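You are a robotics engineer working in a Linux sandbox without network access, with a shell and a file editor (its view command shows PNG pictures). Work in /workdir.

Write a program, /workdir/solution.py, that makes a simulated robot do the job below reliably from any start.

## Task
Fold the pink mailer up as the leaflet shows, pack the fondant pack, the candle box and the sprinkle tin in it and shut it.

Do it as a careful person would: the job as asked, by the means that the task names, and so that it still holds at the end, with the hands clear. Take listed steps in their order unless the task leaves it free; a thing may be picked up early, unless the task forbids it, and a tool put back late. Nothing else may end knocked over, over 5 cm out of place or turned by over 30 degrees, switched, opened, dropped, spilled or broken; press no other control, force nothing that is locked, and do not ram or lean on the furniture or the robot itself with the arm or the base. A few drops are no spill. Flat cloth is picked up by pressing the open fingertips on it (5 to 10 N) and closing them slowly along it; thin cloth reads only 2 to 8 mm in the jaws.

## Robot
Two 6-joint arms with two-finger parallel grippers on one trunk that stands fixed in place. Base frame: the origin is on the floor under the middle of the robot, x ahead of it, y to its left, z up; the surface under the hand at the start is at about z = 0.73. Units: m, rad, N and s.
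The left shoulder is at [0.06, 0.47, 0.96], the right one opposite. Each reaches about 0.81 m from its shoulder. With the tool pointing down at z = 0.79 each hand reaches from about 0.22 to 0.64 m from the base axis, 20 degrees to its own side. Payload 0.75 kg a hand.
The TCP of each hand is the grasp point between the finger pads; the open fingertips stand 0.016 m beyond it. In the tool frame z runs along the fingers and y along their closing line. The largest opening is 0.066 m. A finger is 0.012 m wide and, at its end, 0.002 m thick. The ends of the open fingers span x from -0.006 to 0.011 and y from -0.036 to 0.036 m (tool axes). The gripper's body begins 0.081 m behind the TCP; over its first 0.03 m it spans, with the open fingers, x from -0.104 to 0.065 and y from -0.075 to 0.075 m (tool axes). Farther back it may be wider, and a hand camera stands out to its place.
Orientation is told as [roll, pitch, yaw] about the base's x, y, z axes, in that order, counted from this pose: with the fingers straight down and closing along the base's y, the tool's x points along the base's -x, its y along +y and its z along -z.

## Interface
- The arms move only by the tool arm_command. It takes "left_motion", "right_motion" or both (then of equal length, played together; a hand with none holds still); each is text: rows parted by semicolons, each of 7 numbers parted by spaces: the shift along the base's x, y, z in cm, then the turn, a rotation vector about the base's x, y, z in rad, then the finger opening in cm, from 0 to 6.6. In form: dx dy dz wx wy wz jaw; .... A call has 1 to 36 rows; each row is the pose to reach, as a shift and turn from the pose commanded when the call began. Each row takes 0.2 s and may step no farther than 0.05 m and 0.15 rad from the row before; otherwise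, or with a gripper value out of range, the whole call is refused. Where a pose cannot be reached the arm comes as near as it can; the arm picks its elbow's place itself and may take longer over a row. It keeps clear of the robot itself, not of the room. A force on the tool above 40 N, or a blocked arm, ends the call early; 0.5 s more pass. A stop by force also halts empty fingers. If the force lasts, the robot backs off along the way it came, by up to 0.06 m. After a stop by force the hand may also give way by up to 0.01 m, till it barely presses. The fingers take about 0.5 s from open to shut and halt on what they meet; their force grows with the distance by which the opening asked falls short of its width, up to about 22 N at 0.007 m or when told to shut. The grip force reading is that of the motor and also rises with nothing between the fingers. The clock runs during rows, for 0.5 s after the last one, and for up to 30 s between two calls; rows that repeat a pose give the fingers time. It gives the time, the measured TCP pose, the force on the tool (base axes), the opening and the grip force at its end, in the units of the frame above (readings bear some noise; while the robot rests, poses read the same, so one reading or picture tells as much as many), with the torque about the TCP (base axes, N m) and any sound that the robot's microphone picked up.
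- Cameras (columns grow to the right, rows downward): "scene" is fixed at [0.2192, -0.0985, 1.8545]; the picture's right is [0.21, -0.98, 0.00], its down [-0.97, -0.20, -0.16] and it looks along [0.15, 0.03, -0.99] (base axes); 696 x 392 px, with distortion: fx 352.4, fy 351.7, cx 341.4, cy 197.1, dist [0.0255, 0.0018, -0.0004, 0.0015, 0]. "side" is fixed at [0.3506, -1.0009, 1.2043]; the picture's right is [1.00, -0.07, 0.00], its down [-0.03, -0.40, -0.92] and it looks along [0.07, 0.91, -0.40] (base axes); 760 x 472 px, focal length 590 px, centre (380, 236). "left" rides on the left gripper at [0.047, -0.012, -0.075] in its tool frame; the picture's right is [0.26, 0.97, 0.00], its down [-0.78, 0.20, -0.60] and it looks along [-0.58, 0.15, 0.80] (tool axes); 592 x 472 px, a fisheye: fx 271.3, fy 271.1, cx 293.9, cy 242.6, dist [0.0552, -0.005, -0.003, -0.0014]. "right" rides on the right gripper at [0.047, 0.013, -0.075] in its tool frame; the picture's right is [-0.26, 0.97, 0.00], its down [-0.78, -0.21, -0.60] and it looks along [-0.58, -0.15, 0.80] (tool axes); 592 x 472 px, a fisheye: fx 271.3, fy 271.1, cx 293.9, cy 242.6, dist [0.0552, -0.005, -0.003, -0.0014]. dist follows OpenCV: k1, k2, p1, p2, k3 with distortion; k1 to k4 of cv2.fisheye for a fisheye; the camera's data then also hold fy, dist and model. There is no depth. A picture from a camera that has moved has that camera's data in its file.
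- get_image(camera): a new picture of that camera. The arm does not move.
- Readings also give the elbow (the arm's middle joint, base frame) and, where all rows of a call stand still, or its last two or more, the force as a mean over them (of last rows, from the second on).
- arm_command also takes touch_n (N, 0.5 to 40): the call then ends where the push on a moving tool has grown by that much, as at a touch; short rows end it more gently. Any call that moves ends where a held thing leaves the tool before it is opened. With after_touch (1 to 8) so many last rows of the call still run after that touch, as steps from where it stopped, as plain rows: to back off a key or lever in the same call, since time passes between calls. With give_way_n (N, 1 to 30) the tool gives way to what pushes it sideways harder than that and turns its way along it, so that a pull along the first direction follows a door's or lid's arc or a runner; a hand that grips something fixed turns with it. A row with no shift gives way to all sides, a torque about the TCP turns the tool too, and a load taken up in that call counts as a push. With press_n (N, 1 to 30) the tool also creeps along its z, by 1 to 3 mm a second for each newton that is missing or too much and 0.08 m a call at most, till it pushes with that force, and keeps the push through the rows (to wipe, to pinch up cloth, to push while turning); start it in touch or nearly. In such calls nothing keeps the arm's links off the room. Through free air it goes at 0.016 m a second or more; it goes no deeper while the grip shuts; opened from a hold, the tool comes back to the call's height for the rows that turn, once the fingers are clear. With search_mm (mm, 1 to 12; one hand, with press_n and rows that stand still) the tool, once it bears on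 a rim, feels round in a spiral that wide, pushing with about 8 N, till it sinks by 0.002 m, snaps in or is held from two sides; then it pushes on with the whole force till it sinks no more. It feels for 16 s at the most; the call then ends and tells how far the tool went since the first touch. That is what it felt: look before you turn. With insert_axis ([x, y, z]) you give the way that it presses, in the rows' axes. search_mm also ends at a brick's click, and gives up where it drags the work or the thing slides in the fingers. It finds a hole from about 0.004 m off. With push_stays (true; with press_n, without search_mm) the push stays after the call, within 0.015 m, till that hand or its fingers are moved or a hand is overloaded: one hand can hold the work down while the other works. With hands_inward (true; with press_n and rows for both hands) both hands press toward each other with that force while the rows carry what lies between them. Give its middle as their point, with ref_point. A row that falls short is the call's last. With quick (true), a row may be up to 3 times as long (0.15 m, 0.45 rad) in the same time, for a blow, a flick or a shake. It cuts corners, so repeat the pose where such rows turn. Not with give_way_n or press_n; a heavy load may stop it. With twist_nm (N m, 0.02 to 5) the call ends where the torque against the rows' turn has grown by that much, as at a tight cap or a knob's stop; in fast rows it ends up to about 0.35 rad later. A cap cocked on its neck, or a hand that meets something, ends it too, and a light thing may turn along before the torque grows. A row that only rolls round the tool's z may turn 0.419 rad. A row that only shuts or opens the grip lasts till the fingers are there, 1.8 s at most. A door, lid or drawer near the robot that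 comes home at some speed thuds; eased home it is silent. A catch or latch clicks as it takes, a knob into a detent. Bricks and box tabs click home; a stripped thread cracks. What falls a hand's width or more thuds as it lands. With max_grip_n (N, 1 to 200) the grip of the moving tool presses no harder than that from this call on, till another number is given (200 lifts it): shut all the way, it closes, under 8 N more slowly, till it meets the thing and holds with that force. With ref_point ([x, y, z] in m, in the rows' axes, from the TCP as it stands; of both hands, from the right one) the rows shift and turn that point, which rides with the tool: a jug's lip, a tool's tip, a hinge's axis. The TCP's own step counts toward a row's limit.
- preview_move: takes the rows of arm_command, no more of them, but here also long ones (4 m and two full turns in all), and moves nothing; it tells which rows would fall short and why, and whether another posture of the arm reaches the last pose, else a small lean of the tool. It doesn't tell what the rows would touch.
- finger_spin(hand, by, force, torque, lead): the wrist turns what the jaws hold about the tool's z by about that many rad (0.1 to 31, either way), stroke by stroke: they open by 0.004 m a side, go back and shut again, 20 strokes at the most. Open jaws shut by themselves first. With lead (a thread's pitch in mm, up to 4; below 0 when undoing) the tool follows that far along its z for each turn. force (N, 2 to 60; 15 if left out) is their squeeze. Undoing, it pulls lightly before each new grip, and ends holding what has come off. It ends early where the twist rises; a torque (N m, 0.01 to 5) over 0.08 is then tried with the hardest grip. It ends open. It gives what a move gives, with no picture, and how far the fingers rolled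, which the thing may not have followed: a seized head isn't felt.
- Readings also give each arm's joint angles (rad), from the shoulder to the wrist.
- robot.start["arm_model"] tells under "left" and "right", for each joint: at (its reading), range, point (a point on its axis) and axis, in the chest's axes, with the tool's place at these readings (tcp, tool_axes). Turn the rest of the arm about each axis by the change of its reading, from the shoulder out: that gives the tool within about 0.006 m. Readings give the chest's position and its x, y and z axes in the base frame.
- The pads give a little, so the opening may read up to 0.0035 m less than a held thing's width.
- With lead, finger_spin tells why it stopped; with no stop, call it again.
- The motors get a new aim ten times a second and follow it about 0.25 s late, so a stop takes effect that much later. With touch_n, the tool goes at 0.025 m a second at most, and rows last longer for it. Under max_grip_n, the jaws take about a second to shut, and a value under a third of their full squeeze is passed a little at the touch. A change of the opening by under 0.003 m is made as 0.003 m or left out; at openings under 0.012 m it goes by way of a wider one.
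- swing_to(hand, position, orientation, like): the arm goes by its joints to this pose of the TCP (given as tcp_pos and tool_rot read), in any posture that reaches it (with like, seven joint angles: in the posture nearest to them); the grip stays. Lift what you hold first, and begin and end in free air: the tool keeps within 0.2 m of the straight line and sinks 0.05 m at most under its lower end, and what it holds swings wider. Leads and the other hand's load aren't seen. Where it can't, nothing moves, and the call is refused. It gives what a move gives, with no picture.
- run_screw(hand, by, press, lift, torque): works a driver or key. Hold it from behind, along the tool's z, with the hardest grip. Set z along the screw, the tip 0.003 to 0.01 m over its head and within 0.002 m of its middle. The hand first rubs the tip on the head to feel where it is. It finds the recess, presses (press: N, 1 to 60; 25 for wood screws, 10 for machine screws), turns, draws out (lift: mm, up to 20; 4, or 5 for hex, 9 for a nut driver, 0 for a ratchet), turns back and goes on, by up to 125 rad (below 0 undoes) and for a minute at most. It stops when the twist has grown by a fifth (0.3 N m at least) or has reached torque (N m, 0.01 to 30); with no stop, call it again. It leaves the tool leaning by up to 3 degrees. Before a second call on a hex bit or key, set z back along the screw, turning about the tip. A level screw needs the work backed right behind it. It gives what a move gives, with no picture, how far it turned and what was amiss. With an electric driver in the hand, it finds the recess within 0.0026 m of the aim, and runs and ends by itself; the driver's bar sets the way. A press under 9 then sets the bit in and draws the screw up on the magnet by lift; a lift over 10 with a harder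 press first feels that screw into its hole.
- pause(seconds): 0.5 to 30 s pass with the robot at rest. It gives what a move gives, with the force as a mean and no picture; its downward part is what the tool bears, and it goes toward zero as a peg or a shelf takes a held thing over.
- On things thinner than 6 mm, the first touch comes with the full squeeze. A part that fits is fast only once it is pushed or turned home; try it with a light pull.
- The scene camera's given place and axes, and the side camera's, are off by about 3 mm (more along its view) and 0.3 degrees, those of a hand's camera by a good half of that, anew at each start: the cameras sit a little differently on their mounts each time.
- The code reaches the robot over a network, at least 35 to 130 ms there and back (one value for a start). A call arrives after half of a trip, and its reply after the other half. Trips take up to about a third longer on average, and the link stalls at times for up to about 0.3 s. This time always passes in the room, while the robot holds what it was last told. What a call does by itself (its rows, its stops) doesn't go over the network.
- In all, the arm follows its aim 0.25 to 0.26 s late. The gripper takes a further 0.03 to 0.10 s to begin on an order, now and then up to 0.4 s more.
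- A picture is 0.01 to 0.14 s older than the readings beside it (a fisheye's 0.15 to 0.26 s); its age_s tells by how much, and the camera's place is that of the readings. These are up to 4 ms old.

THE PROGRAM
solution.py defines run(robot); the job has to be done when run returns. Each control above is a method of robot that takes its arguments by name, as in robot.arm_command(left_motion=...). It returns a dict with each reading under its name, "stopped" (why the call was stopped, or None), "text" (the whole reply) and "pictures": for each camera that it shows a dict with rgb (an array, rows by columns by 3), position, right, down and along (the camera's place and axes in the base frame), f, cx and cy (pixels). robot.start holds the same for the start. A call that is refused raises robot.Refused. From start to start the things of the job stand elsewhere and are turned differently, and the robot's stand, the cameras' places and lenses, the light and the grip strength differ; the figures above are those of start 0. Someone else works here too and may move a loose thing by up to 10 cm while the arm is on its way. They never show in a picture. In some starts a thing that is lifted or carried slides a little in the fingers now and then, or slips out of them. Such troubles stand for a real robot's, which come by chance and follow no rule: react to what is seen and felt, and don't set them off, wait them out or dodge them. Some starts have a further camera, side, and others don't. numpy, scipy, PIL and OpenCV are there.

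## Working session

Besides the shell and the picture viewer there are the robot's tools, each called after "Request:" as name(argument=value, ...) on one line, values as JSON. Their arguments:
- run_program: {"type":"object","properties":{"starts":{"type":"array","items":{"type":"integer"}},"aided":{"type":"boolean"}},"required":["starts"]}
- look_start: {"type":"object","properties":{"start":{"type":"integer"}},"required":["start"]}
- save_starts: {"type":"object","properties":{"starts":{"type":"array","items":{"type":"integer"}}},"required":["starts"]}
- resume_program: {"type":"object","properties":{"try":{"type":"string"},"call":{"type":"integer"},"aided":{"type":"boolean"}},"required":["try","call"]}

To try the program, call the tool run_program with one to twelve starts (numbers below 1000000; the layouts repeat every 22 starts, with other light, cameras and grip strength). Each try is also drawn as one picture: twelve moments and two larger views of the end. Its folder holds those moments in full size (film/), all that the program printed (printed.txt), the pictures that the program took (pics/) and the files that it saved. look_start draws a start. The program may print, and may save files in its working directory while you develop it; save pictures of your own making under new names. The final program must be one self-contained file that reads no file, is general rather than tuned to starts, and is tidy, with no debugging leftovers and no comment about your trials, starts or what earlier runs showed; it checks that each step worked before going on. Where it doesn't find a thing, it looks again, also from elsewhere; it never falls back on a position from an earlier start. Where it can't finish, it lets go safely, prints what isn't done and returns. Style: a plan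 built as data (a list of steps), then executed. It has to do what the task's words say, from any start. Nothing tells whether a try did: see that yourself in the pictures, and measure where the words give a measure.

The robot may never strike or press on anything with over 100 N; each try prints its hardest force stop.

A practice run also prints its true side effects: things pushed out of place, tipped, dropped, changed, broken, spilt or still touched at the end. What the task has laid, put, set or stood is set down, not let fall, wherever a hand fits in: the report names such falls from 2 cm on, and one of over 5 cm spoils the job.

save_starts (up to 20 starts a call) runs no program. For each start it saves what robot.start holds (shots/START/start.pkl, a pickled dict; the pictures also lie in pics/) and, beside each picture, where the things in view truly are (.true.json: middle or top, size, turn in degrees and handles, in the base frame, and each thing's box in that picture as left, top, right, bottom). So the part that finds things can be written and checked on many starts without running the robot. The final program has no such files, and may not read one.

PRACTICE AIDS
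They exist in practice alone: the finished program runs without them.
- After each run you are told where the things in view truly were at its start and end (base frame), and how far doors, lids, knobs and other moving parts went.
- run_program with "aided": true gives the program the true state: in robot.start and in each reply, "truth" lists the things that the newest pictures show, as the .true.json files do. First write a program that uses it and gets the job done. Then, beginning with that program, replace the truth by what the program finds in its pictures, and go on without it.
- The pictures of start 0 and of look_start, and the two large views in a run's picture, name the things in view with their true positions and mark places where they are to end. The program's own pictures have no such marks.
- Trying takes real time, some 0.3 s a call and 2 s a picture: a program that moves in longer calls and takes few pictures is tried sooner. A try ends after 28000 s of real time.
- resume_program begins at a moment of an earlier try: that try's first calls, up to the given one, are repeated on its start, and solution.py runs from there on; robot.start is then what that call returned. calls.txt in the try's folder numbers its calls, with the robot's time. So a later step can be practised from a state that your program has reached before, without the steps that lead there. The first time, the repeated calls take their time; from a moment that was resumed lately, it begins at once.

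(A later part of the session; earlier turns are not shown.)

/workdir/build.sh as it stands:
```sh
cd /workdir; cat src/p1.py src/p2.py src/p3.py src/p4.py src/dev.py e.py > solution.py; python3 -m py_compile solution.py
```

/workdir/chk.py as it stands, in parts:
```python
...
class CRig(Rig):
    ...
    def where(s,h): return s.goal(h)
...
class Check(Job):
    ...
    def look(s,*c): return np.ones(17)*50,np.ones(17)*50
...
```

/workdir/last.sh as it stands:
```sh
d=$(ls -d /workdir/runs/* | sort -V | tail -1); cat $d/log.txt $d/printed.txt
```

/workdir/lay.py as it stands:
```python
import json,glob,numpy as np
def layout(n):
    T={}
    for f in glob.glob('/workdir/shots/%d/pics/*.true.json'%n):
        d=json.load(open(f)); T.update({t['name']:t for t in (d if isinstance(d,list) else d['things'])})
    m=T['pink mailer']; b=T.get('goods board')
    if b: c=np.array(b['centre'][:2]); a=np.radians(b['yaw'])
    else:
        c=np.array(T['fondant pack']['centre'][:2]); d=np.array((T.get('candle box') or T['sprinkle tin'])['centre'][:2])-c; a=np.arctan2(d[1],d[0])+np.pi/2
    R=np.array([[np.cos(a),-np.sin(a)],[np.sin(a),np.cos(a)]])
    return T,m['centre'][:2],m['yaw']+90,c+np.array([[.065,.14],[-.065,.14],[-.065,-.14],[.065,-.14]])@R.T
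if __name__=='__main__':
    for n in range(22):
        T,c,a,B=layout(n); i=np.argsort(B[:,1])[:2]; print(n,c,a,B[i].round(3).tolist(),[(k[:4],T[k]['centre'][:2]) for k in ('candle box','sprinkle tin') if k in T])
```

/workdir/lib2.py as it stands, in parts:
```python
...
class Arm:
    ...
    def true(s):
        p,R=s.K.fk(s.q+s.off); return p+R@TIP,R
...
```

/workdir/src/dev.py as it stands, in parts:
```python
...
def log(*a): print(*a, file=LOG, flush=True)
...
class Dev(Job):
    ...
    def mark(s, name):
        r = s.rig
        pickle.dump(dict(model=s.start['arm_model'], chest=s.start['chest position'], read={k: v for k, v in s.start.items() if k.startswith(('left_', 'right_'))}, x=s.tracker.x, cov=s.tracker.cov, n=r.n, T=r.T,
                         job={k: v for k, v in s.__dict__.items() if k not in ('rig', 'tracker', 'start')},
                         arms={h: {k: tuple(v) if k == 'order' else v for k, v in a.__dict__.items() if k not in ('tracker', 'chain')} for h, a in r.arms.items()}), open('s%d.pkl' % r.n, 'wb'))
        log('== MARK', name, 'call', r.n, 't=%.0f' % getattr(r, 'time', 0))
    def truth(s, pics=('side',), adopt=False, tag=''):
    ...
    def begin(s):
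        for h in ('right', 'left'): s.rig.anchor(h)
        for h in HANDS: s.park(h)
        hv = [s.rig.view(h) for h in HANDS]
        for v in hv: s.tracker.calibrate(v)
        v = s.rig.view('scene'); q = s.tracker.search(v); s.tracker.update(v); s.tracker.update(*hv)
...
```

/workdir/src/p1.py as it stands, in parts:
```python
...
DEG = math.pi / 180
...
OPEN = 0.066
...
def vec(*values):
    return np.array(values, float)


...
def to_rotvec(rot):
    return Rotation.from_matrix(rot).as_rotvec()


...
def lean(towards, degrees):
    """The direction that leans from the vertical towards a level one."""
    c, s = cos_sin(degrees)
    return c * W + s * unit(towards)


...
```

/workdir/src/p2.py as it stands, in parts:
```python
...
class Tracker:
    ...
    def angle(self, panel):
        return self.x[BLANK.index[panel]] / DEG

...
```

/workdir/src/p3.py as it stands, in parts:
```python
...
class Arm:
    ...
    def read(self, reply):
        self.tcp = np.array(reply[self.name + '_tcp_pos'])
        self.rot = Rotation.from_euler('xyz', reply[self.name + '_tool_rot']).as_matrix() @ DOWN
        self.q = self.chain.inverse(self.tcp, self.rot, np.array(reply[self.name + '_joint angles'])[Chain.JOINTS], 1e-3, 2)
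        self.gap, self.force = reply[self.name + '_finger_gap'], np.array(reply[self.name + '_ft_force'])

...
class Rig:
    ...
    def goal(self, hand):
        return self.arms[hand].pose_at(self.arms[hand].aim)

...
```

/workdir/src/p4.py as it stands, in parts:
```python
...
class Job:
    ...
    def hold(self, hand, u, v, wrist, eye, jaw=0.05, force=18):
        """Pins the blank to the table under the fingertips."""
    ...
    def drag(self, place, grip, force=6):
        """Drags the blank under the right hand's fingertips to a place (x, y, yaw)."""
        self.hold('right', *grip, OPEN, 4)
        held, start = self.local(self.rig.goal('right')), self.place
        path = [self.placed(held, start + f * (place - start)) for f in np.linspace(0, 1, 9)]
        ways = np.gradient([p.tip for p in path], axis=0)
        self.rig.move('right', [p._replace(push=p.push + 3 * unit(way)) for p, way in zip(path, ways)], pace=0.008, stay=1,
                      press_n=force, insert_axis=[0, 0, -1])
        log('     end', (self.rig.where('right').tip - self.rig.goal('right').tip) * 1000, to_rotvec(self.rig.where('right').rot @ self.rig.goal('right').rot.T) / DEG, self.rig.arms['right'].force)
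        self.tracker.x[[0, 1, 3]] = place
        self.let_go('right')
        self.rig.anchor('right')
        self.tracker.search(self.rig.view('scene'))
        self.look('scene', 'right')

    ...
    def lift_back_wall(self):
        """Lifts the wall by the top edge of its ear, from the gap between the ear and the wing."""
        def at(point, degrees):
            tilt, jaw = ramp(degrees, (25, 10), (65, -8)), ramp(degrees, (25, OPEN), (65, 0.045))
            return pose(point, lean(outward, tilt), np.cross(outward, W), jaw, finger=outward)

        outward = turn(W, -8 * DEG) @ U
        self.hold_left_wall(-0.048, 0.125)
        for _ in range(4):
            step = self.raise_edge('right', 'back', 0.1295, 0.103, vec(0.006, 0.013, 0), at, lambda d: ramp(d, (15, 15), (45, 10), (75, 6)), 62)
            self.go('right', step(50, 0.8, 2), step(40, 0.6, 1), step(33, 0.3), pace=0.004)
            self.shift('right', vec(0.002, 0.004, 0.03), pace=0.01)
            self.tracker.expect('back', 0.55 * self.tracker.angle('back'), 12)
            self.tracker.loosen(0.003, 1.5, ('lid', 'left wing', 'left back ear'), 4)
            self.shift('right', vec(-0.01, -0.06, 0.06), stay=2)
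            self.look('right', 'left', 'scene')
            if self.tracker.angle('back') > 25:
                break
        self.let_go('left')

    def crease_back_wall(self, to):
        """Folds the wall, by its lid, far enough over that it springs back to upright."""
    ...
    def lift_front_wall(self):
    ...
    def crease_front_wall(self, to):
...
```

View /workdir/start0/pics/000_side.png

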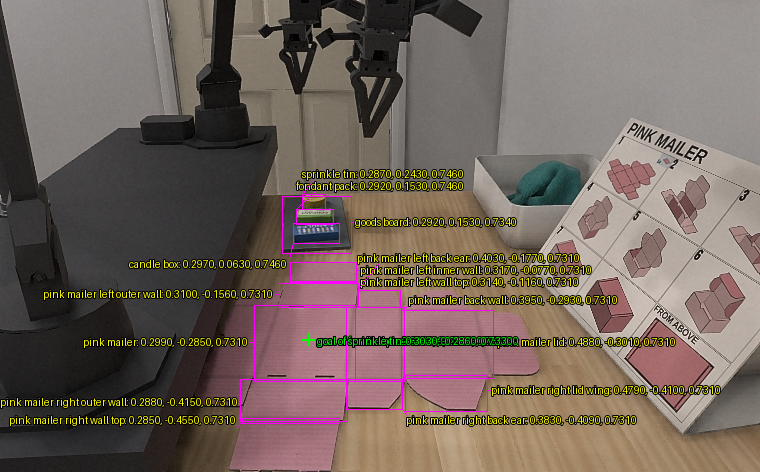

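```bash
cd /workdir; cat > e.py <<'E'
STATE = None
def script(j):
    j.begin(); j.rig.verbose = False; j.watch = ('back', 'front')
    j.lift_back_wall(); j.truth(); j.mark('back lifted')
    j.crease_back_wall(150); j.look('scene', 'right', 'left'); j.truth(); j.mark('back creased')
    j.lift_front_wall(); j.truth(); j.mark('front lifted')
    j.crease_front_wall(150); j.look('scene', 'right', 'left'); j.truth(); j.mark('front creased')
E
sh build.sh; cat chk.py | head -120; cat c1.py
```

```text
"""design checker: ideal execution with clearance checks.  from chk import *; j=Check(cx,cy,a); j.step(); j.report()"""
import pickle,types,sys
from scipy.spatial import cKDTree
for f in ('p1','p2','p3','p4'): exec(compile(open('/workdir/src/%s.py'%f).read(),f,'exec'))
np.set_printoptions(precision=2,suppress=True,linewidth=200)
def _box(x,y,z,d=0.008):
    g=[np.linspace(a,b,max(2,int(abs(b-a)/d)+1)) for a,b in (x,y,z)]; P=np.stack(np.meshgrid(*g,indexing='ij'),-1); m=np.ones(P.shape[:3],bool); m[1:-1,1:-1,1:-1]=0; return P[m]
PARTS={'rail':_box((-.03,.03),(-.075,.075),(-.111,-.081)),'d405':_box((-.104,-.03),(-.025,.025),(-.13,-.081)),'eye':_box((.03,.065),(-.03,.03),(-.10,-.062)),'wrist':_box((-.03,.03),(-.04,.04),(-.22,-.111))}
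def cloud(gap):
    P=[];L=[]
    for s in (1,-1):
        for d in np.arange(0,0.098,0.004):
            e=min(d,.06); t=.002+e*.38
            q=[(x,s*(gap/2+y),.016-d) for x in np.linspace(-.001-min(d*.14+max(0,d-.04)*.5,.025),.0085+e*.31,3+int(d/.008)) for y in (0,t)]; P+=q; L+=['tip' if d<.025 else 'finger']*len(q)
    for k,v in PARTS.items(): P+=list(v); L+=[k]*len(v)
    return np.array(P),np.array(L)
CL={}
TAGS={}
class Stub:
    def __init__(s): s.start=pickle.load(open('/workdir/shots/0/start.pkl','rb'))
class CRig(Rig):
    def call(s,*a,**k): return {'text':'','stopped':None}
    def where(s,h): return s.goal(h)
    def move(s,hand,goals,pace=0.04,stay=0,free=False,**o):
        arm=s.arms[hand]; last=s.goal(hand); f=sys._getframe()
        while f.f_code.co_name in ('move','go','travel','shift','<lambda>','let_go','park'): f=f.f_back
        key='%s:%d %s'%(f.f_code.co_name,f.f_lineno,hand[0]); x=s.tracker.x; self_x=x.copy()
        for g in goals:
            sh,an=apart(last,g); n=math.ceil(max(sh/.015,an/.2,.5)); x0=x.copy(); tag=TAGS.get(id(g.tip),(None,{}))[1]
            for k,p in enumerate(between(last,g,n)):
                for nm,d in tag.items(): i=BLANK.index[nm]; x[i]=x0[i]+(d*DEG-x0[i])*(k+1)/n
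                q0=arm.aim; arm.next_order(p); arm.q=arm.aim; arm.gap=arm.jaw; s.job.check(key,hand,p,tag,abs(arm.aim-q0).max())
            last=g
        return ''
class Check(Job):
    def __init__(s,cx,cy,a,**ang):
        s.rig=CRig(Stub()); s.rig.job=s; s.tracker=s.rig.tracker; s.tracker.x[[0,1,3]]=cx,cy,a*DEG; s.bad={}; s.set(**ang)
        for h,arm in s.rig.arms.items(): p=PARKED[h]; arm.q=arm.aim=arm.chain.posture(p.tip-p.rot@TIP,p.rot)
    def set(s,**ang):
        for k,d in ang.items(): s.tracker.expect(k.replace('_',' '),d,1)
    def tag(s,p,**folds): p=p._replace(tip=p.tip.copy()); TAGS[id(p.tip)]=(p,{k.replace('_',' '):v for k,v in folds.items()}); return p
    def placed(s,p,place=None):
        q=Job.placed(s,p,place)
        if id(p.tip) in TAGS: TAGS[id(q.tip)]=(q,TAGS[id(p.tip)][1])
        return q
    def look(s,*c): return np.ones(17)*50,np.ones(17)*50
    def pts(s,h):
        arm=s.rig.arms[h]; k=round(arm.jaw*200)
        if k not in CL: CL[k]=cloud(k/200)
        p,R,J,_=arm.chain.joints(arm.aim); return CL[k][0]@R.T+p,CL[k][1],np.linspace(J[2],J[4],14),J
    def check(s,key,h,p,tag,dq):
        b=s.bad.setdefault(key,{}); at=(' @%d'%list(tag.values())[0]) if tag else ''
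        def note(k,v):
            if v<b.get(k,(9e9,))[0]: b[k]=(v,at)
        arm=s.rig.arms[h]; q=arm.aim; P,L,F,J=s.pts(h); r=np.linalg.norm(J[4]-J[1]); e=np.linalg.norm(s.rig.goal(h).tip-p.tip)
        if r>.585 or e>1e-3: note('REACH',-(r+e)*1000)
        m=np.minimum(q-arm.chain.limits[:,0],arm.chain.limits[:,1]-q)
        if m.min()<.1: note('LIMIT%d'%m.argmin(),m.min()/DEG)
        if q[4]<.25: note('q5',q[4]/DEG)
        d=np.linalg.norm(np.maximum(np.c_[P[:,0]-.18,np.abs(P[:,2]-.803)-.03],0),axis=1)
        if d.min()<.012: note('plate-'+L[d.argmin()],d.min()*1000)
        body=(L!='tip')&(L!='finger'); d=P[body,2].min()-TABLE
        if d<.012: note('table',d*1000)
        P2,L2,F2,_=s.pts(other(h)); T=cKDTree(P); d,i=T.query(P2,distance_upper_bound=.02)
        if d.min()<.015: note('hands %s-%s'%(L[i[d.argmin()]],L2[d.argmin()]),d.min()*1000)
        d=min(T.query(F2)[0].min(),cKDTree(P2).query(F)[0].min())-.035
        if d<.015: note('forearm',d*1000)
        rots,shifts,_=BLANK.place(s.tracker.x); PP=np.vstack([P,F]); LL=np.r_[L,['forearm']*len(F)]; pad=(LL=='forearm')*.035
        for nm,pl,R,t in zip(BLANK.names,BLANK.planes,rots,shifts):
            d=(((PP-t)@R)@pl[:,:3].T-pl[:,3]).max(1)-pad; flat=abs(R[2,2])>.99 and t[2]<.74
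            d[(LL=='tip')&(flat or any(nm==k or k in nm or (k=='back' and nm in('lid','tuck')) or k[:5] in('left ','right') and k.split()[1] in('inner','outer') and nm.split()[-1] in('inner','outer','top') for k in tag))]=1
            if d.min()<.006: note('%s/%s'%(nm,LL[d.argmin()]),d.min()*1000)
    def report(s):
        for k,b in s.bad.items():
            if b: print(' ',k,'; '.join('%s %.0f%s'%(n,v,at) for n,(v,at) in b.items()))
        s.bad={}
from chk import *
for c in ((.35,-.28,0),):
    j=Check(*c); print(c)
    try: j.lift_back_wall(); j.set(back=34); j.crease_back_wall(148); j.tracker.x[0]=.385; j.lift_front_wall(); j.crease_front_wall(148)
    except Failed as e: print(e)
    j.report()
```

Request:
run_program(starts=[4], aided=true)

```text
start 4: the program ran to its end; ended at 199 s after 113 calls; force stops 0; side effects: kit box left side is still touched; picture: runs/036_start4/film.png
truly, at the start (base frame, m): pink mailer middle [0.371, -0.265, 0.731], turned -89.0 degrees; fondant pack middle [0.588, 0.151, 0.746], turned 8.0 degrees; pink mailer inside top [0.375, -0.265, 0.733], turned -89.0 degrees; candle box middle [0.568, 0.239, 0.746], turned 17.0 degrees; sprinkle tin middle [0.609, 0.063, 0.746], turned 13.0 degrees; pink mailer back wall middle [0.467, -0.263, 0.731], turned to 0.0 degrees (shut 90.0, open 0.0); pink mailer left outer wall middle [0.369, -0.135, 0.731], turned to -0.0 degrees (shut 90.0, open 0.0); pink mailer left back ear middle [0.463, -0.147, 0.731], turned to 0.0 degrees (shut 90.0, open 0.0); pink mailer left wall top middle [0.368, -0.095, 0.731], turned to 0.0 degrees (shut 90.0, open 0.0); pink mailer front wall middle [0.276, -0.267, 0.731], turned to -0.0 degrees (shut 90.0, open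 0.0); pink mailer left front ear middle [0.275, -0.151, 0.731], turned to -0.0 degrees (shut 90.0, open 0.0); pink mailer left inner wall middle [0.367, -0.056, 0.731], turned to 0.0 degrees (shut 90.0, open 0.0); pink mailer lid middle [0.561, -0.261, 0.731], turned to 0.0 degrees (shut 90.0, open 0.0); pink mailer left lid wing middle [0.558, -0.152, 0.731], turned to 0.0 degrees (shut 90.0, open 0.0); pink mailer right back ear middle [0.468, -0.379, 0.731], turned to 0.0 degrees (shut 90.0, open 0.0); pink mailer right outer wall middle [0.374, -0.395, 0.731], turned to 0.0 degrees (shut 90.0, open 0.0)
truly, at the end (base frame, m): pink mailer middle [0.366, -0.274, 0.731], turned -90.0 degrees; fondant pack middle [0.588, 0.151, 0.746], turned 8.0 degrees; pink mailer inside top [0.37, -0.274, 0.733], turned -90.0 degrees; candle box middle [0.568, 0.239, 0.746], turned 17.0 degrees; sprinkle tin middle [0.609, 0.063, 0.746], turned 13.0 degrees; pink mailer left outer wall middle [0.365, -0.144, 0.731], turned to -0.0 degrees (shut 90.0, open 0.0); pink mailer left wall top middle [0.365, -0.105, 0.731], turned to 0.3 degrees (shut 90.0, open 0.0); pink mailer left front ear middle [0.271, -0.159, 0.732], turned to 0.6 degrees (shut 90.0, open 0.0); pink mailer left back ear middle [0.429, -0.158, 0.766], turned to -1.1 degrees (shut 90.0, open 0.0); pink mailer left inner wall middle [0.365, -0.065, 0.732], turned to 0.1 degrees (shut 90.0, open 0.0); pink mailer front wall middle [0.27, -0.275, 0.732], turned to 0.0 degrees (shut 90.0, open 0.0); pink mailer left lid wing middle [0.428, -0.165, 0.861], turned to -0.5 degrees (shut 90.0, open 0.0); pink mailer back wall middle [0.43, -0.274, 0.768], turned to 81.9 degrees (shut 90.0, open 0.0); pink mailer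 lid middle [0.428, -0.274, 0.861], turned to 15.1 degrees (shut 90.0, open 0.0); pink mailer right front ear middle [0.272, -0.391, 0.732], turned to 0.0 degrees (shut 90.0, open 0.0); pink mailer right outer wall middle [0.366, -0.405, 0.732], turned to 0.1 degrees (shut 90.0, open 0.0)
truly, parts that move: pink mailer back wall turns from 90 (shut) to 0 (open) degrees: 0 at the start, 0 to 139.2 on the way, 81.9 at the end; pink mailer left outer wall turns from 90 (shut) to 0 (open) degrees: -0 at the start, -0 to -0 on the way, -0 at the end; pink mailer left back ear turns from 90 (shut) to 0 (open) degrees: 0 at the start, -6.7 to 12.4 on the way, -1.1 at the end; pink mailer left wall top turns from 90 (shut) to 0 (open) degrees: 0 at the start, -0.3 to 0.3 on the way, 0.3 at the end; pink mailer front wall turns from 90 (shut) to 0 (open) degrees: -0 at the start, -0 to -0 on the way, 0 at the end; pink mailer left front ear turns from 90 (shut) to 0 (open) degrees: -0 at the start, -0.1 to 0.6 on the way, 0.6 at the end; pink mailer left inner wall turns from 90 (shut) to 0 (open) degrees: 0 at the start, 0 to 0.3 on the way, 0.1 at the end; pink mailer lid turns from 90 (shut) to 0 (open) degrees: 0 at the start, -3.7 to 30 on the way, 15.1 at the end
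```

```bash
cd /workdir; sh last.sh
```

```text
   look left 267/307  front -0/-0 back 0/0
   look right 118/176  front -0/0 back 0/-0
   look right 76/100  front -0/0 back 0/-0
   look right 46/93  front -0/0 back 67/7
   look right+left+scene 644/718  front -0/0 back 7/7
   look right 103/152  front -0/0 back 7/7
   look right 66/98  front -0/0 back 7/7
   look right 48/114  front -0/0 back 66/56 lbe 0/12 lw -0/-15
   look right+left+scene 588/635  front 0/0 back 22/22
   look right 103/155  front 0/0 back 22/22
   look right 75/131  front -0/0 back 22/22
   look right 50/96  front -0/0 back 60/58 lbe -0/11 lw -1/-10
   look right+left+scene 585/633  front 0/0 back 24/24
   look right 98/131  front -0/0 back 24/24
   look right 73/127  front -0/0 back 24/24
   look right 51/95  front -0/0 back 58/57 lbe -0/9 lw -1/-10
   look right+left+scene 583/631  front -0/0 back 25/24
   TRUE (0.366 -0.271 1)  back=24
== MARK back lifted call 87 t=146
   look left 253/289  back 25/24
   look scene+right+left 741/787  front -0/0 back 82/82
   TRUE (0.366 -0.274 0)  back=82 lid=15
== MARK back creased call 104 t=185
   look left 265/286  front 0/0 back 82/82
   look right 145/188  front 0/0 back 82/82
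   look right 127/175  front 0/0 back 82/82
FAILED the right arm stopped short (out of reach) ['    return self.rig.move(hand, [self.placed(p) for p in poses], **options)', '  File "solution.py", line 563, in move']
```

```bash
cd /workdir
python3 - <<'E'
import re
s=open('src/p4.py').read()
s=s.replace("""        log('     end', (self.rig.where('right').tip - self.rig.goal('right').tip) * 1000, to_rotvec(self.rig.where('right').rot @ self.rig.goal('right').rot.T) / DEG, self.rig.arms['right'].force)
""","")
s=s.replace("if self.tracker.angle('back') > 25:","if self.tracker.angle('back') > 19:")
s=s.replace("self.hold('right', *grip, OPEN, 4)","self.hold('right', *grip, 0.03, 4)")
s=s.replace("0.55 * self.tracker.angle('back'), 12","0.42 * self.tracker.angle('back'), 12")
open('src/p4.py','w').write(s)
E
cat > e.py <<'E'
STATE = '036_start4/s104.pkl'
def script(j):
    j.rig.verbose = False; j.watch = ('back', 'front')
    j.drag(vec(.40, -.27, 0), (-.02, 0, lean(-U, 5), U)); j.truth(); j.mark('dragged')
    j.lift_front_wall(); j.truth(); j.mark('front lifted')
    j.crease_front_wall(150); j.look('scene', 'right', 'left'); j.truth(); j.mark('front creased')
E
sh build.sh; tail -5 runs/036_start4/calls.txt | cut -c1-150; sed -n 103,106p runs/036_start4/calls.txt | cut -c1-120
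```

```text
109 196.2 s arm_command
110 196.3 s get_image
111 197.8 s arm_command
112 197.9 s get_image
113 198.8 s arm_command
103 185.1 s get_image
104 185.6 s get_image
105 187.0 s arm_command
106 187.1 s get_image
```

Request:
resume_program(try="036_start4", call=104, aided=true)

```text
start 4: the program ran to its end; ended at 288 s after 54 calls; force stops 0; side effects: none; picture: runs/037_start4/film.png
truly, at the start (base frame, m): pink mailer middle [0.371, -0.265, 0.731], turned -89.0 degrees; fondant pack middle [0.588, 0.151, 0.746], turned 8.0 degrees; pink mailer inside top [0.375, -0.265, 0.733], turned -89.0 degrees; candle box middle [0.568, 0.239, 0.746], turned 17.0 degrees; sprinkle tin middle [0.609, 0.063, 0.746], turned 13.0 degrees; pink mailer back wall middle [0.467, -0.263, 0.731], turned to 0.0 degrees (shut 90.0, open 0.0); pink mailer left outer wall middle [0.369, -0.135, 0.731], turned to -0.0 degrees (shut 90.0, open 0.0); pink mailer left back ear middle [0.463, -0.147, 0.731], turned to 0.0 degrees (shut 90.0, open 0.0); pink mailer left wall top middle [0.368, -0.095, 0.731], turned to 0.0 degrees (shut 90.0, open 0.0); pink mailer front wall middle [0.276, -0.267, 0.731], turned to -0.0 degrees (shut 90.0, open 0.0); pink mailer left front ear middle [0.275, -0.151, 0.731], turned to -0.0 degrees (shut 90.0, open 0.0); pink mailer left inner wall middle [0.367, -0.056, 0.731], turned to 0.0 degrees (shut 90.0, open 0.0); pink mailer lid middle [0.561, -0.261, 0.731], turned to 0.0 degrees (shut 90.0, open 0.0); pink mailer left lid wing middle [0.558, -0.152, 0.731], turned to 0.0 degrees (shut 90.0, open 0.0); pink mailer right back ear middle [0.468, -0.379, 0.731], turned to 0.0 degrees (shut 90.0, open 0.0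); pink mailer right outer wall middle [0.374, -0.395, 0.731], turned to 0.0 degrees (shut 90.0, open 0.0)
truly, at the end (base frame, m): pink mailer middle [0.576, -0.147, 0.731], turned -62.0 degrees; fondant pack middle [0.592, 0.154, 0.746], turned 9.0 degrees; pink mailer inside top [0.579, -0.145, 0.733], turned -62.0 degrees; candle box middle [0.569, 0.241, 0.746], turned 19.0 degrees; sprinkle tin middle [0.614, 0.067, 0.746], turned 14.0 degrees; pink mailer left inner wall middle [0.477, 0.037, 0.732], turned to 0.1 degrees (shut 90.0, open 0.0); pink mailer front wall middle [0.521, -0.177, 0.768], turned to 85.0 degrees (shut 90.0, open 0.0); pink mailer left wall top middle [0.495, 0.002, 0.732], turned to -0.1 degrees (shut 90.0, open 0.0); pink mailer left lid wing middle [0.582, -0.02, 0.861], turned to -1.1 degrees (shut 90.0, open 0.0); pink mailer left front ear middle [0.464, -0.075, 0.766], turned to -5.2 degrees (shut 90.0, open 0.0); pink mailer left outer wall middle [0.514, -0.033, 0.732], turned to 0.0 degrees (shut 90.0, open 0.0); pink mailer left back ear middle [0.577, -0.014, 0.766], turned to 1.5 degrees (shut 90.0, open 0.0); pink mailer lid middle [0.633, -0.117, 0.861], turned to 15.2 degrees (shut 90.0, open 0.0); pink mailer tuck flap middle [0.624, -0.122, 0.95], turned to 1.5 degrees (shut 90.0, open 0.0); pink mailer right front ear middle [0.574, -0.28, 0.766], turned to -5.2 degrees (shut 90.0, open 0.0); goods board middle [0.592, 0.154, 0.734], turned 15.0 degrees
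truly, parts that move: pink mailer back wall turns from 90 (shut) to 0 (open) degrees: 0 at the start, 0 to 139.2 on the way, 80.9 at the end; pink mailer left outer wall turns from 90 (shut) to 0 (open) degrees: -0 at the start, -0 to -0 on the way, 0 at the end; pink mailer left back ear turns from 90 (shut) to 0 (open) degrees: 0 at the start, -6.7 to 12.4 on the way, 1.5 at the end; pink mailer left wall top turns from 90 (shut) to 0 (open) degrees: 0 at the start, -0.3 to 0.5 on the way, -0.1 at the end; pink mailer front wall turns from 90 (shut) to 0 (open) degrees: -0 at the start, -0 to 144.2 on the way, 85 at the end; pink mailer left front ear turns from 90 (shut) to 0 (open) degrees: -0 at the start, -17.2 to 0.6 on the way, -5.2 at the end; pink mailer left inner wall turns from 90 (shut) to 0 (open) degrees: 0 at the start, 0 to 0.3 on the way, 0.1 at the end; pink mailer lid turns from 90 (shut) to 0 (open) degrees: 0 at the start, -3.7 to 30.4 on the way, 15.2 at the end
```

```bash
cd /workdir; sh last.sh
```

```text
   look right 2/164 [-84.5 -84.1 -20.4] front -0/0 lid 15/24 lw -1/-5
   look scene+right 415/428  front 0/1
   TRUE (0.545 -0.156 22)  lid=15
== MARK dragged call 116 t=202
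   look left 261/291  front 0/1 back 82/82
   look right 145/187  front 0/1 back 82/82
   look right 126/175  front 0/1 back 82/82
   look right 105/111  front 70/69 back 82/81
   look right+left+scene 562/591  front 38/39 back 82/81
   TRUE (0.559 -0.154 24)  front=39 back=81 lid=15
== MARK front lifted call 142 t=254
   look left 287/323  front 38/39 back 82/81
   look right 45/47  front 38/39
   look scene+right+left 673/796  front 85/85 lfe 0/-5 lbe -1/2 rfe -0/-5
   TRUE (0.576 -0.147 28)  front=85 lid=15 lfe=-5 rfe=-5
== MARK front creased call 158 t=287
```

```bash
cd /workdir; cat film.py mont.py; ls runs/037_start4 runs/037_start4/pics runs/037_start4/film
```

```text
import sys,glob,os,cv2,numpy as np
d=os.environ.get('R') or sorted(glob.glob('/workdir/runs/*'),key=lambda x:int(os.path.basename(x).split('_')[0]))[-1]
f=sorted(glob.glob(d+'/film/*.png')); ids=eval(sys.argv[1]); c=[float(a) for a in sys.argv[2:6]] or [0,0,1,1]; ims=[]
for i in ids:
    im=cv2.imread(f[i]); H,W=im.shape[:2]; im=im[int(c[1]*H):int(c[3]*H),int(c[0]*W):int(c[2]*W)]; k=float(os.environ.get('W',400))/im.shape[1]
    im=cv2.resize((255*(im/255.)**.7).astype(np.uint8),None,fx=k,fy=k,interpolation=cv2.INTER_CUBIC); cv2.putText(im,os.path.basename(f[i]),(3,14),0,.5,(0,255,255),1); ims.append(im)
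n=min(3,len(ims))
while len(ims)%n: ims.append(0*ims[0])
cv2.imwrite('v/a.png',np.vstack([np.hstack(ims[k:k+n]) for k in range(0,len(ims),n)]))
import sys,glob,cv2,numpy as np
# usage: mont.py pattern cols scale [x0 y0 x1 y1] [run]  (env R=run dir, I=python slice)
import os
d=os.environ.get('R') or sorted(glob.glob('/workdir/runs/*'),key=lambda x:int(os.path.basename(x).split('_')[0]))[-1]
f=sorted(sum([glob.glob(d+'/pics/*%s.png'%p) for p in sys.argv[1].split(',')],[]),key=lambda x:int(os.path.basename(x).split('_')[0]))
f=[x for x in f if not os.path.basename(x).startswith('000')]
if os.environ.get('I'): f=eval('f[%s]'%os.environ['I']) if ':' in os.environ['I'] else [f[i] for i in eval(os.environ['I']+',')]
cols=int(sys.argv[2]); sc=float(sys.argv[3]); ims=[]
for x in f:
    i=cv2.imread(x); hand=x.endswith('left.png') or x.endswith('right.png')
    if hand: i=cv2.rotate(i,cv2.ROTATE_180)
    elif len(sys.argv)>7: a=[int(k) for k in sys.argv[4:8]]; i=i[a[1]:a[3],a[0]:a[2]]
    i=cv2.resize((255*(i/255.)**0.75).astype(np.uint8),None,fx=sc,fy=sc,interpolation=cv2.INTER_AREA if sc<1 else cv2.INTER_CUBIC)
    if ims and i.shape!=ims[0].shape:
        H,W=ims[0].shape[:2]; k=min(H/i.shape[0],W/i.shape[1]); i=cv2.resize(i,None,fx=k,fy=k,interpolation=cv2.INTER_AREA)[:H,:W]; o=ims[0]*0; o[:i.shape[0],:i.shape[1]]=i; i=o
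    cv2.putText(i,os.path.basename(x)[:-4],(3,14),0,0.5,(0,255,255),1); ims.append(i)
while len(ims)%cols: ims.append(ims[0]*0)
o=np.vstack([np.hstack(ims[k:k+cols]) for k in range(0,len(ims),cols)]); cv2.imwrite('/workdir/v/a.png',o); print(d,o.shape)
runs/037_start4:
calls.txt
film
film.png
log.txt
pics
printed.txt
s116.pkl
s142.pkl
s158.pkl
solution.py
views.pkl

runs/037_start4/film:
00_0s.png
01_19s.png
02_39s.png
03_67s.png
04_90s.png
05_113s.png
06_136s.png
07_167s.png
08_197s.png
09_226s.png
10_264s.png
11_288s.png

runs/037_start4/pics:
128_side.json
128_side.png
132_right.json
132_right.png
139_scene.json
139_scene.png
140_scene.json
140_scene.png
141_right.json
141_right.png
142_side.json
142_side.png
144_left.json
144_left.png
150_right.json
150_right.png
152_right.json
152_right.png
162_right.json
162_right.png
167_right.json
167_right.png
168_left.json
168_left.png
169_scene.json
169_scene.png
171_side.json
171_side.png
173_left.json
173_left.png
179_right.json
179_right.png
186_scene.json
186_scene.png
187_right.json
187_right.png
188_left.json
188_left.png
189_side.json
189_side.png
```

View /workdir/runs/037_start4/film.png

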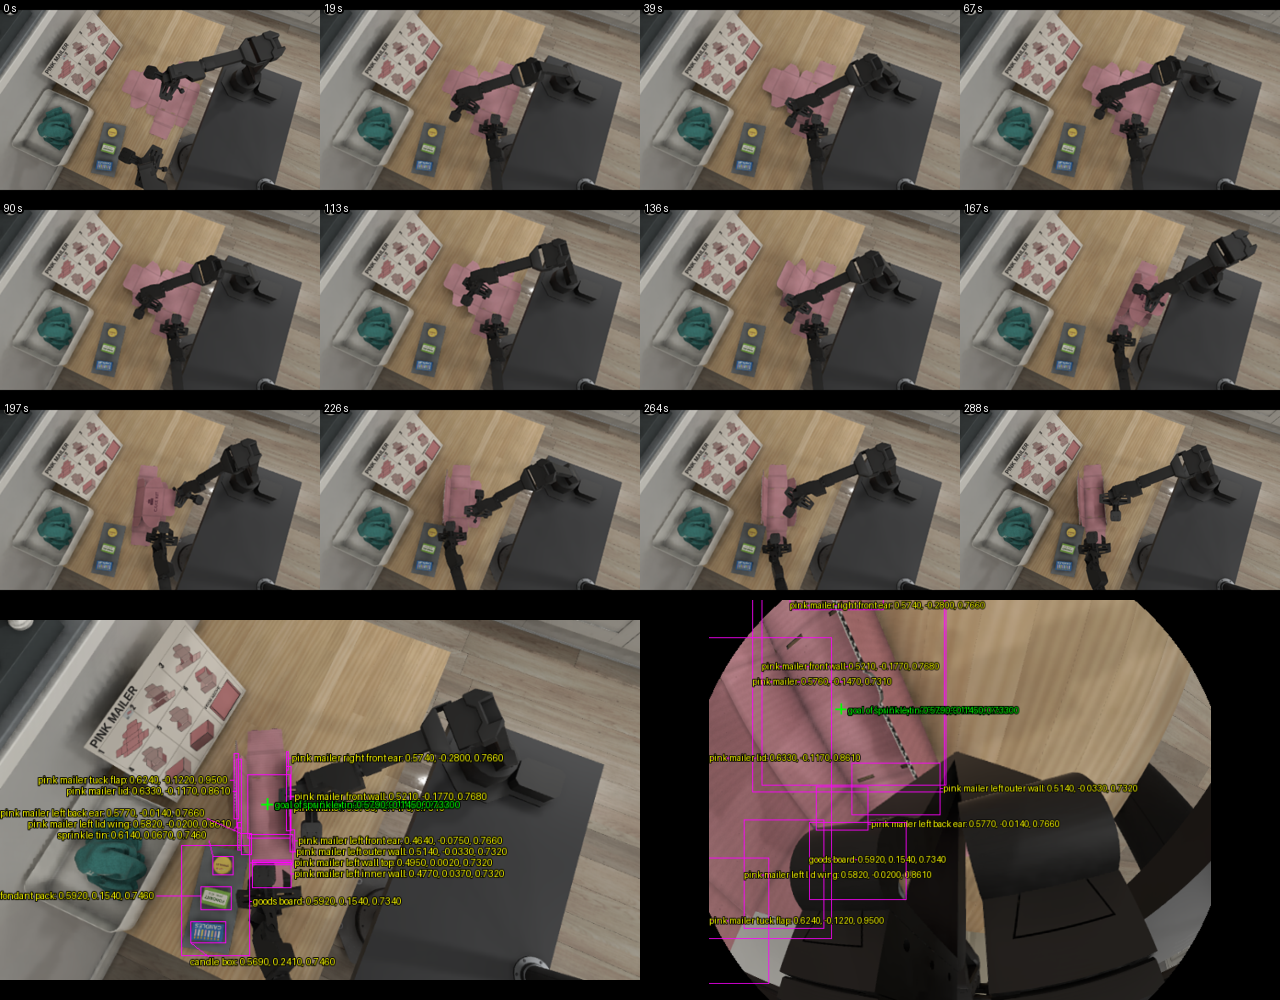

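```bash
cd /workdir
sed -n '103,108p;156,160p' runs/037_start4/calls.txt | cut -c1-100; python3 lay.py; python3 - <<'E'
import json
t=json.load(open('/workdir/shots/4/pics/000_scene.true.json'))
t=t if isinstance(t,list) else t.get('things',t)
for x in t:
    if 'mailer ' not in x['name'] or 'inside' in x['name']: print(x)
E
```

```text
103 185.1 s get_image
104 185.6 s get_image
105 191.5 s arm_command
106 193.4 s arm_command
107 193.5 s get_image
108 194.9 s arm_command
156 287.5 s get_image
157 287.6 s get_image
158 288.2 s get_image
0 [0.299, -0.285] -5.0 [[0.234, 0.01], [0.364, 0.017]] [('cand', [0.297, 0.063]), ('spri', [0.287, 0.243])]
1 [0.335, -0.217] -28.0 [[0.498, 0.071], [0.564, 0.183]] [('cand', [0.333, 0.244]), ('spri', [0.488, 0.153])]
2 [0.278, -0.087] -14.0 [[0.484, 0.092], [0.579, 0.181]] [('cand', [0.498, 0.173]), ('spri', [0.375, 0.305])]
3 [0.361, -0.303] 7.0 [[0.531, -0.009], [0.252, 0.013]] [('cand', [0.486, 0.06]), ('spri', [0.307, 0.074])]
4 [0.371, -0.265] 1.0 [[0.556, 0.0], [0.682, 0.029]] [('cand', [0.568, 0.239]), ('spri', [0.609, 0.063])]
5 [0.372, -0.189] -15.0 [[0.51, 0.102], [0.39, 0.151]] [('cand', [0.537, 0.339]), ('spri', [0.469, 0.173])]
6 [0.339, -0.312] 1.0 [[0.597, -0.087], [0.467, -0.081]] [('cand', [0.534, -0.034]), ('spri', [0.542, 0.146])]
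7 [0.306, -0.347] -56.0 [[0.36, -0.003], [0.268, 0.089]] [('cand', [0.477, 0.206]), ('spri', [0.35, 0.078])]
8 [0.371, -0.272] -16.0 [[0.23, 0.051], [0.509, 0.075]] [('cand', [0.274, 0.12]), ('spri', [0.454, 0.136])]
9 [0.438, -0.268] -29.0 [[0.464, 0.005], [0.582, 0.06]] [('cand', [0.503, 0.078]), ('spri', [0.426, 0.24])]
10 [0.288, -0.285] 2.0 [[0.514, 0.001], [0.257, 0.111]] [('cand', [0.493, 0.081]), ('spri', [0.328, 0.152])]
11 [0.4, -0.264] -42.0 [[0.23, 0.058], [0.485, 0.172]] [('cand', [0.249, 0.137]), ('spri', [0.413, 0.21])]
12 [0.366, -0.311] 15.0 [[0.578, -0.002], [0.31, 0.08]] [('cand', [0.549, 0.074]), ('spri', [0.377, 0.127])]
13 [0.347, -0.303] 11.0 [[0.481, -0.113], [0.6, -0.063]] [('cand', [0.521, -0.042]), ('spri', [0.451, 0.124])]
14 [0.28, -0.275] 6.0 [[0.433, 0.012], [0.514, 0.113]] [('cand', [0.434, 0.094]), ('spri', [0.293, 0.206])]
15 [0.419, -0.211] -20.0 [[0.53, 0.015], [0.655, 0.05]] [('cand', [0.53, 0.253]), ('spri', [0.579, 0.08])]
16 [0.35, -0.341] -6.0 [[0.342, -0.049], [0.273, 0.061]] [('cand', [0.503, 0.128]), ('spri', [0.35, 0.033])]
17 [0.359, -0.189] -14.0 [[0.428, 0.097], [0.346, 0.198]] [('cand', [0.426, 0.179]), ('spri', [0.565, 0.293])]
18 [0.309, -0.138] 31.0 [[0.449, 0.105], [0.557, 0.177]] [('cand', [0.476, 0.183]), ('spri', [0.374, 0.331])]
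19 [0.329, -0.326] -10.0 [[0.509, -0.053], [0.584, 0.054]] [('cand', [0.506, 0.03]), ('spri', [0.358, 0.132])]
20 [0.268, -0.295] 17.0 [[0.497, 0.036], [0.217, 0.046]] [('cand', [0.269, 0.109]), ('spri', [0.449, 0.103])]
21 [0.305, -0.291] 0.0 [[0.46, 0.004], [0.35, 0.073]] [('cand', [0.527, 0.233]), ('spri', [0.431, 0.081])]
{'name': 'pink mailer', 'centre': [0.371, -0.265, 0.731], 'size': [0.186, 0.118, 0.003], 'yaw': -89.0, 'tilt': 0, 'foot_top_z': [0.73, 0.733], 'box': [344, 162, 409, 231]}
{'name': 'fondant pack', 'centre': [0.588, 0.151, 0.746], 'size': [0.075, 0.046, 0.017], 'yaw': 8.0, 'tilt': 0, 'foot_top_z': [0.738, 0.755], 'box': [219, 289, 253, 315]}
{'name': 'pink mailer inside', 'top': [0.375, -0.265, 0.733], 'size': [0.142, 0.091], 'yaw': -89.0}
{'name': 'candle box', 'centre': [0.568, 0.239, 0.746], 'size': [0.085, 0.045, 0.017], 'yaw': 17.0, 'tilt': 0, 'foot_top_z': [0.738, 0.755], 'box': [208, 327, 246, 351]}
{'name': 'sprinkle tin', 'centre': [0.609, 0.063, 0.746], 'size': [0.05, 0.05, 0.017], 'yaw': 13.0, 'tilt': 0, 'foot_top_z': [0.738, 0.755], 'box': [235, 257, 255, 277]}
```

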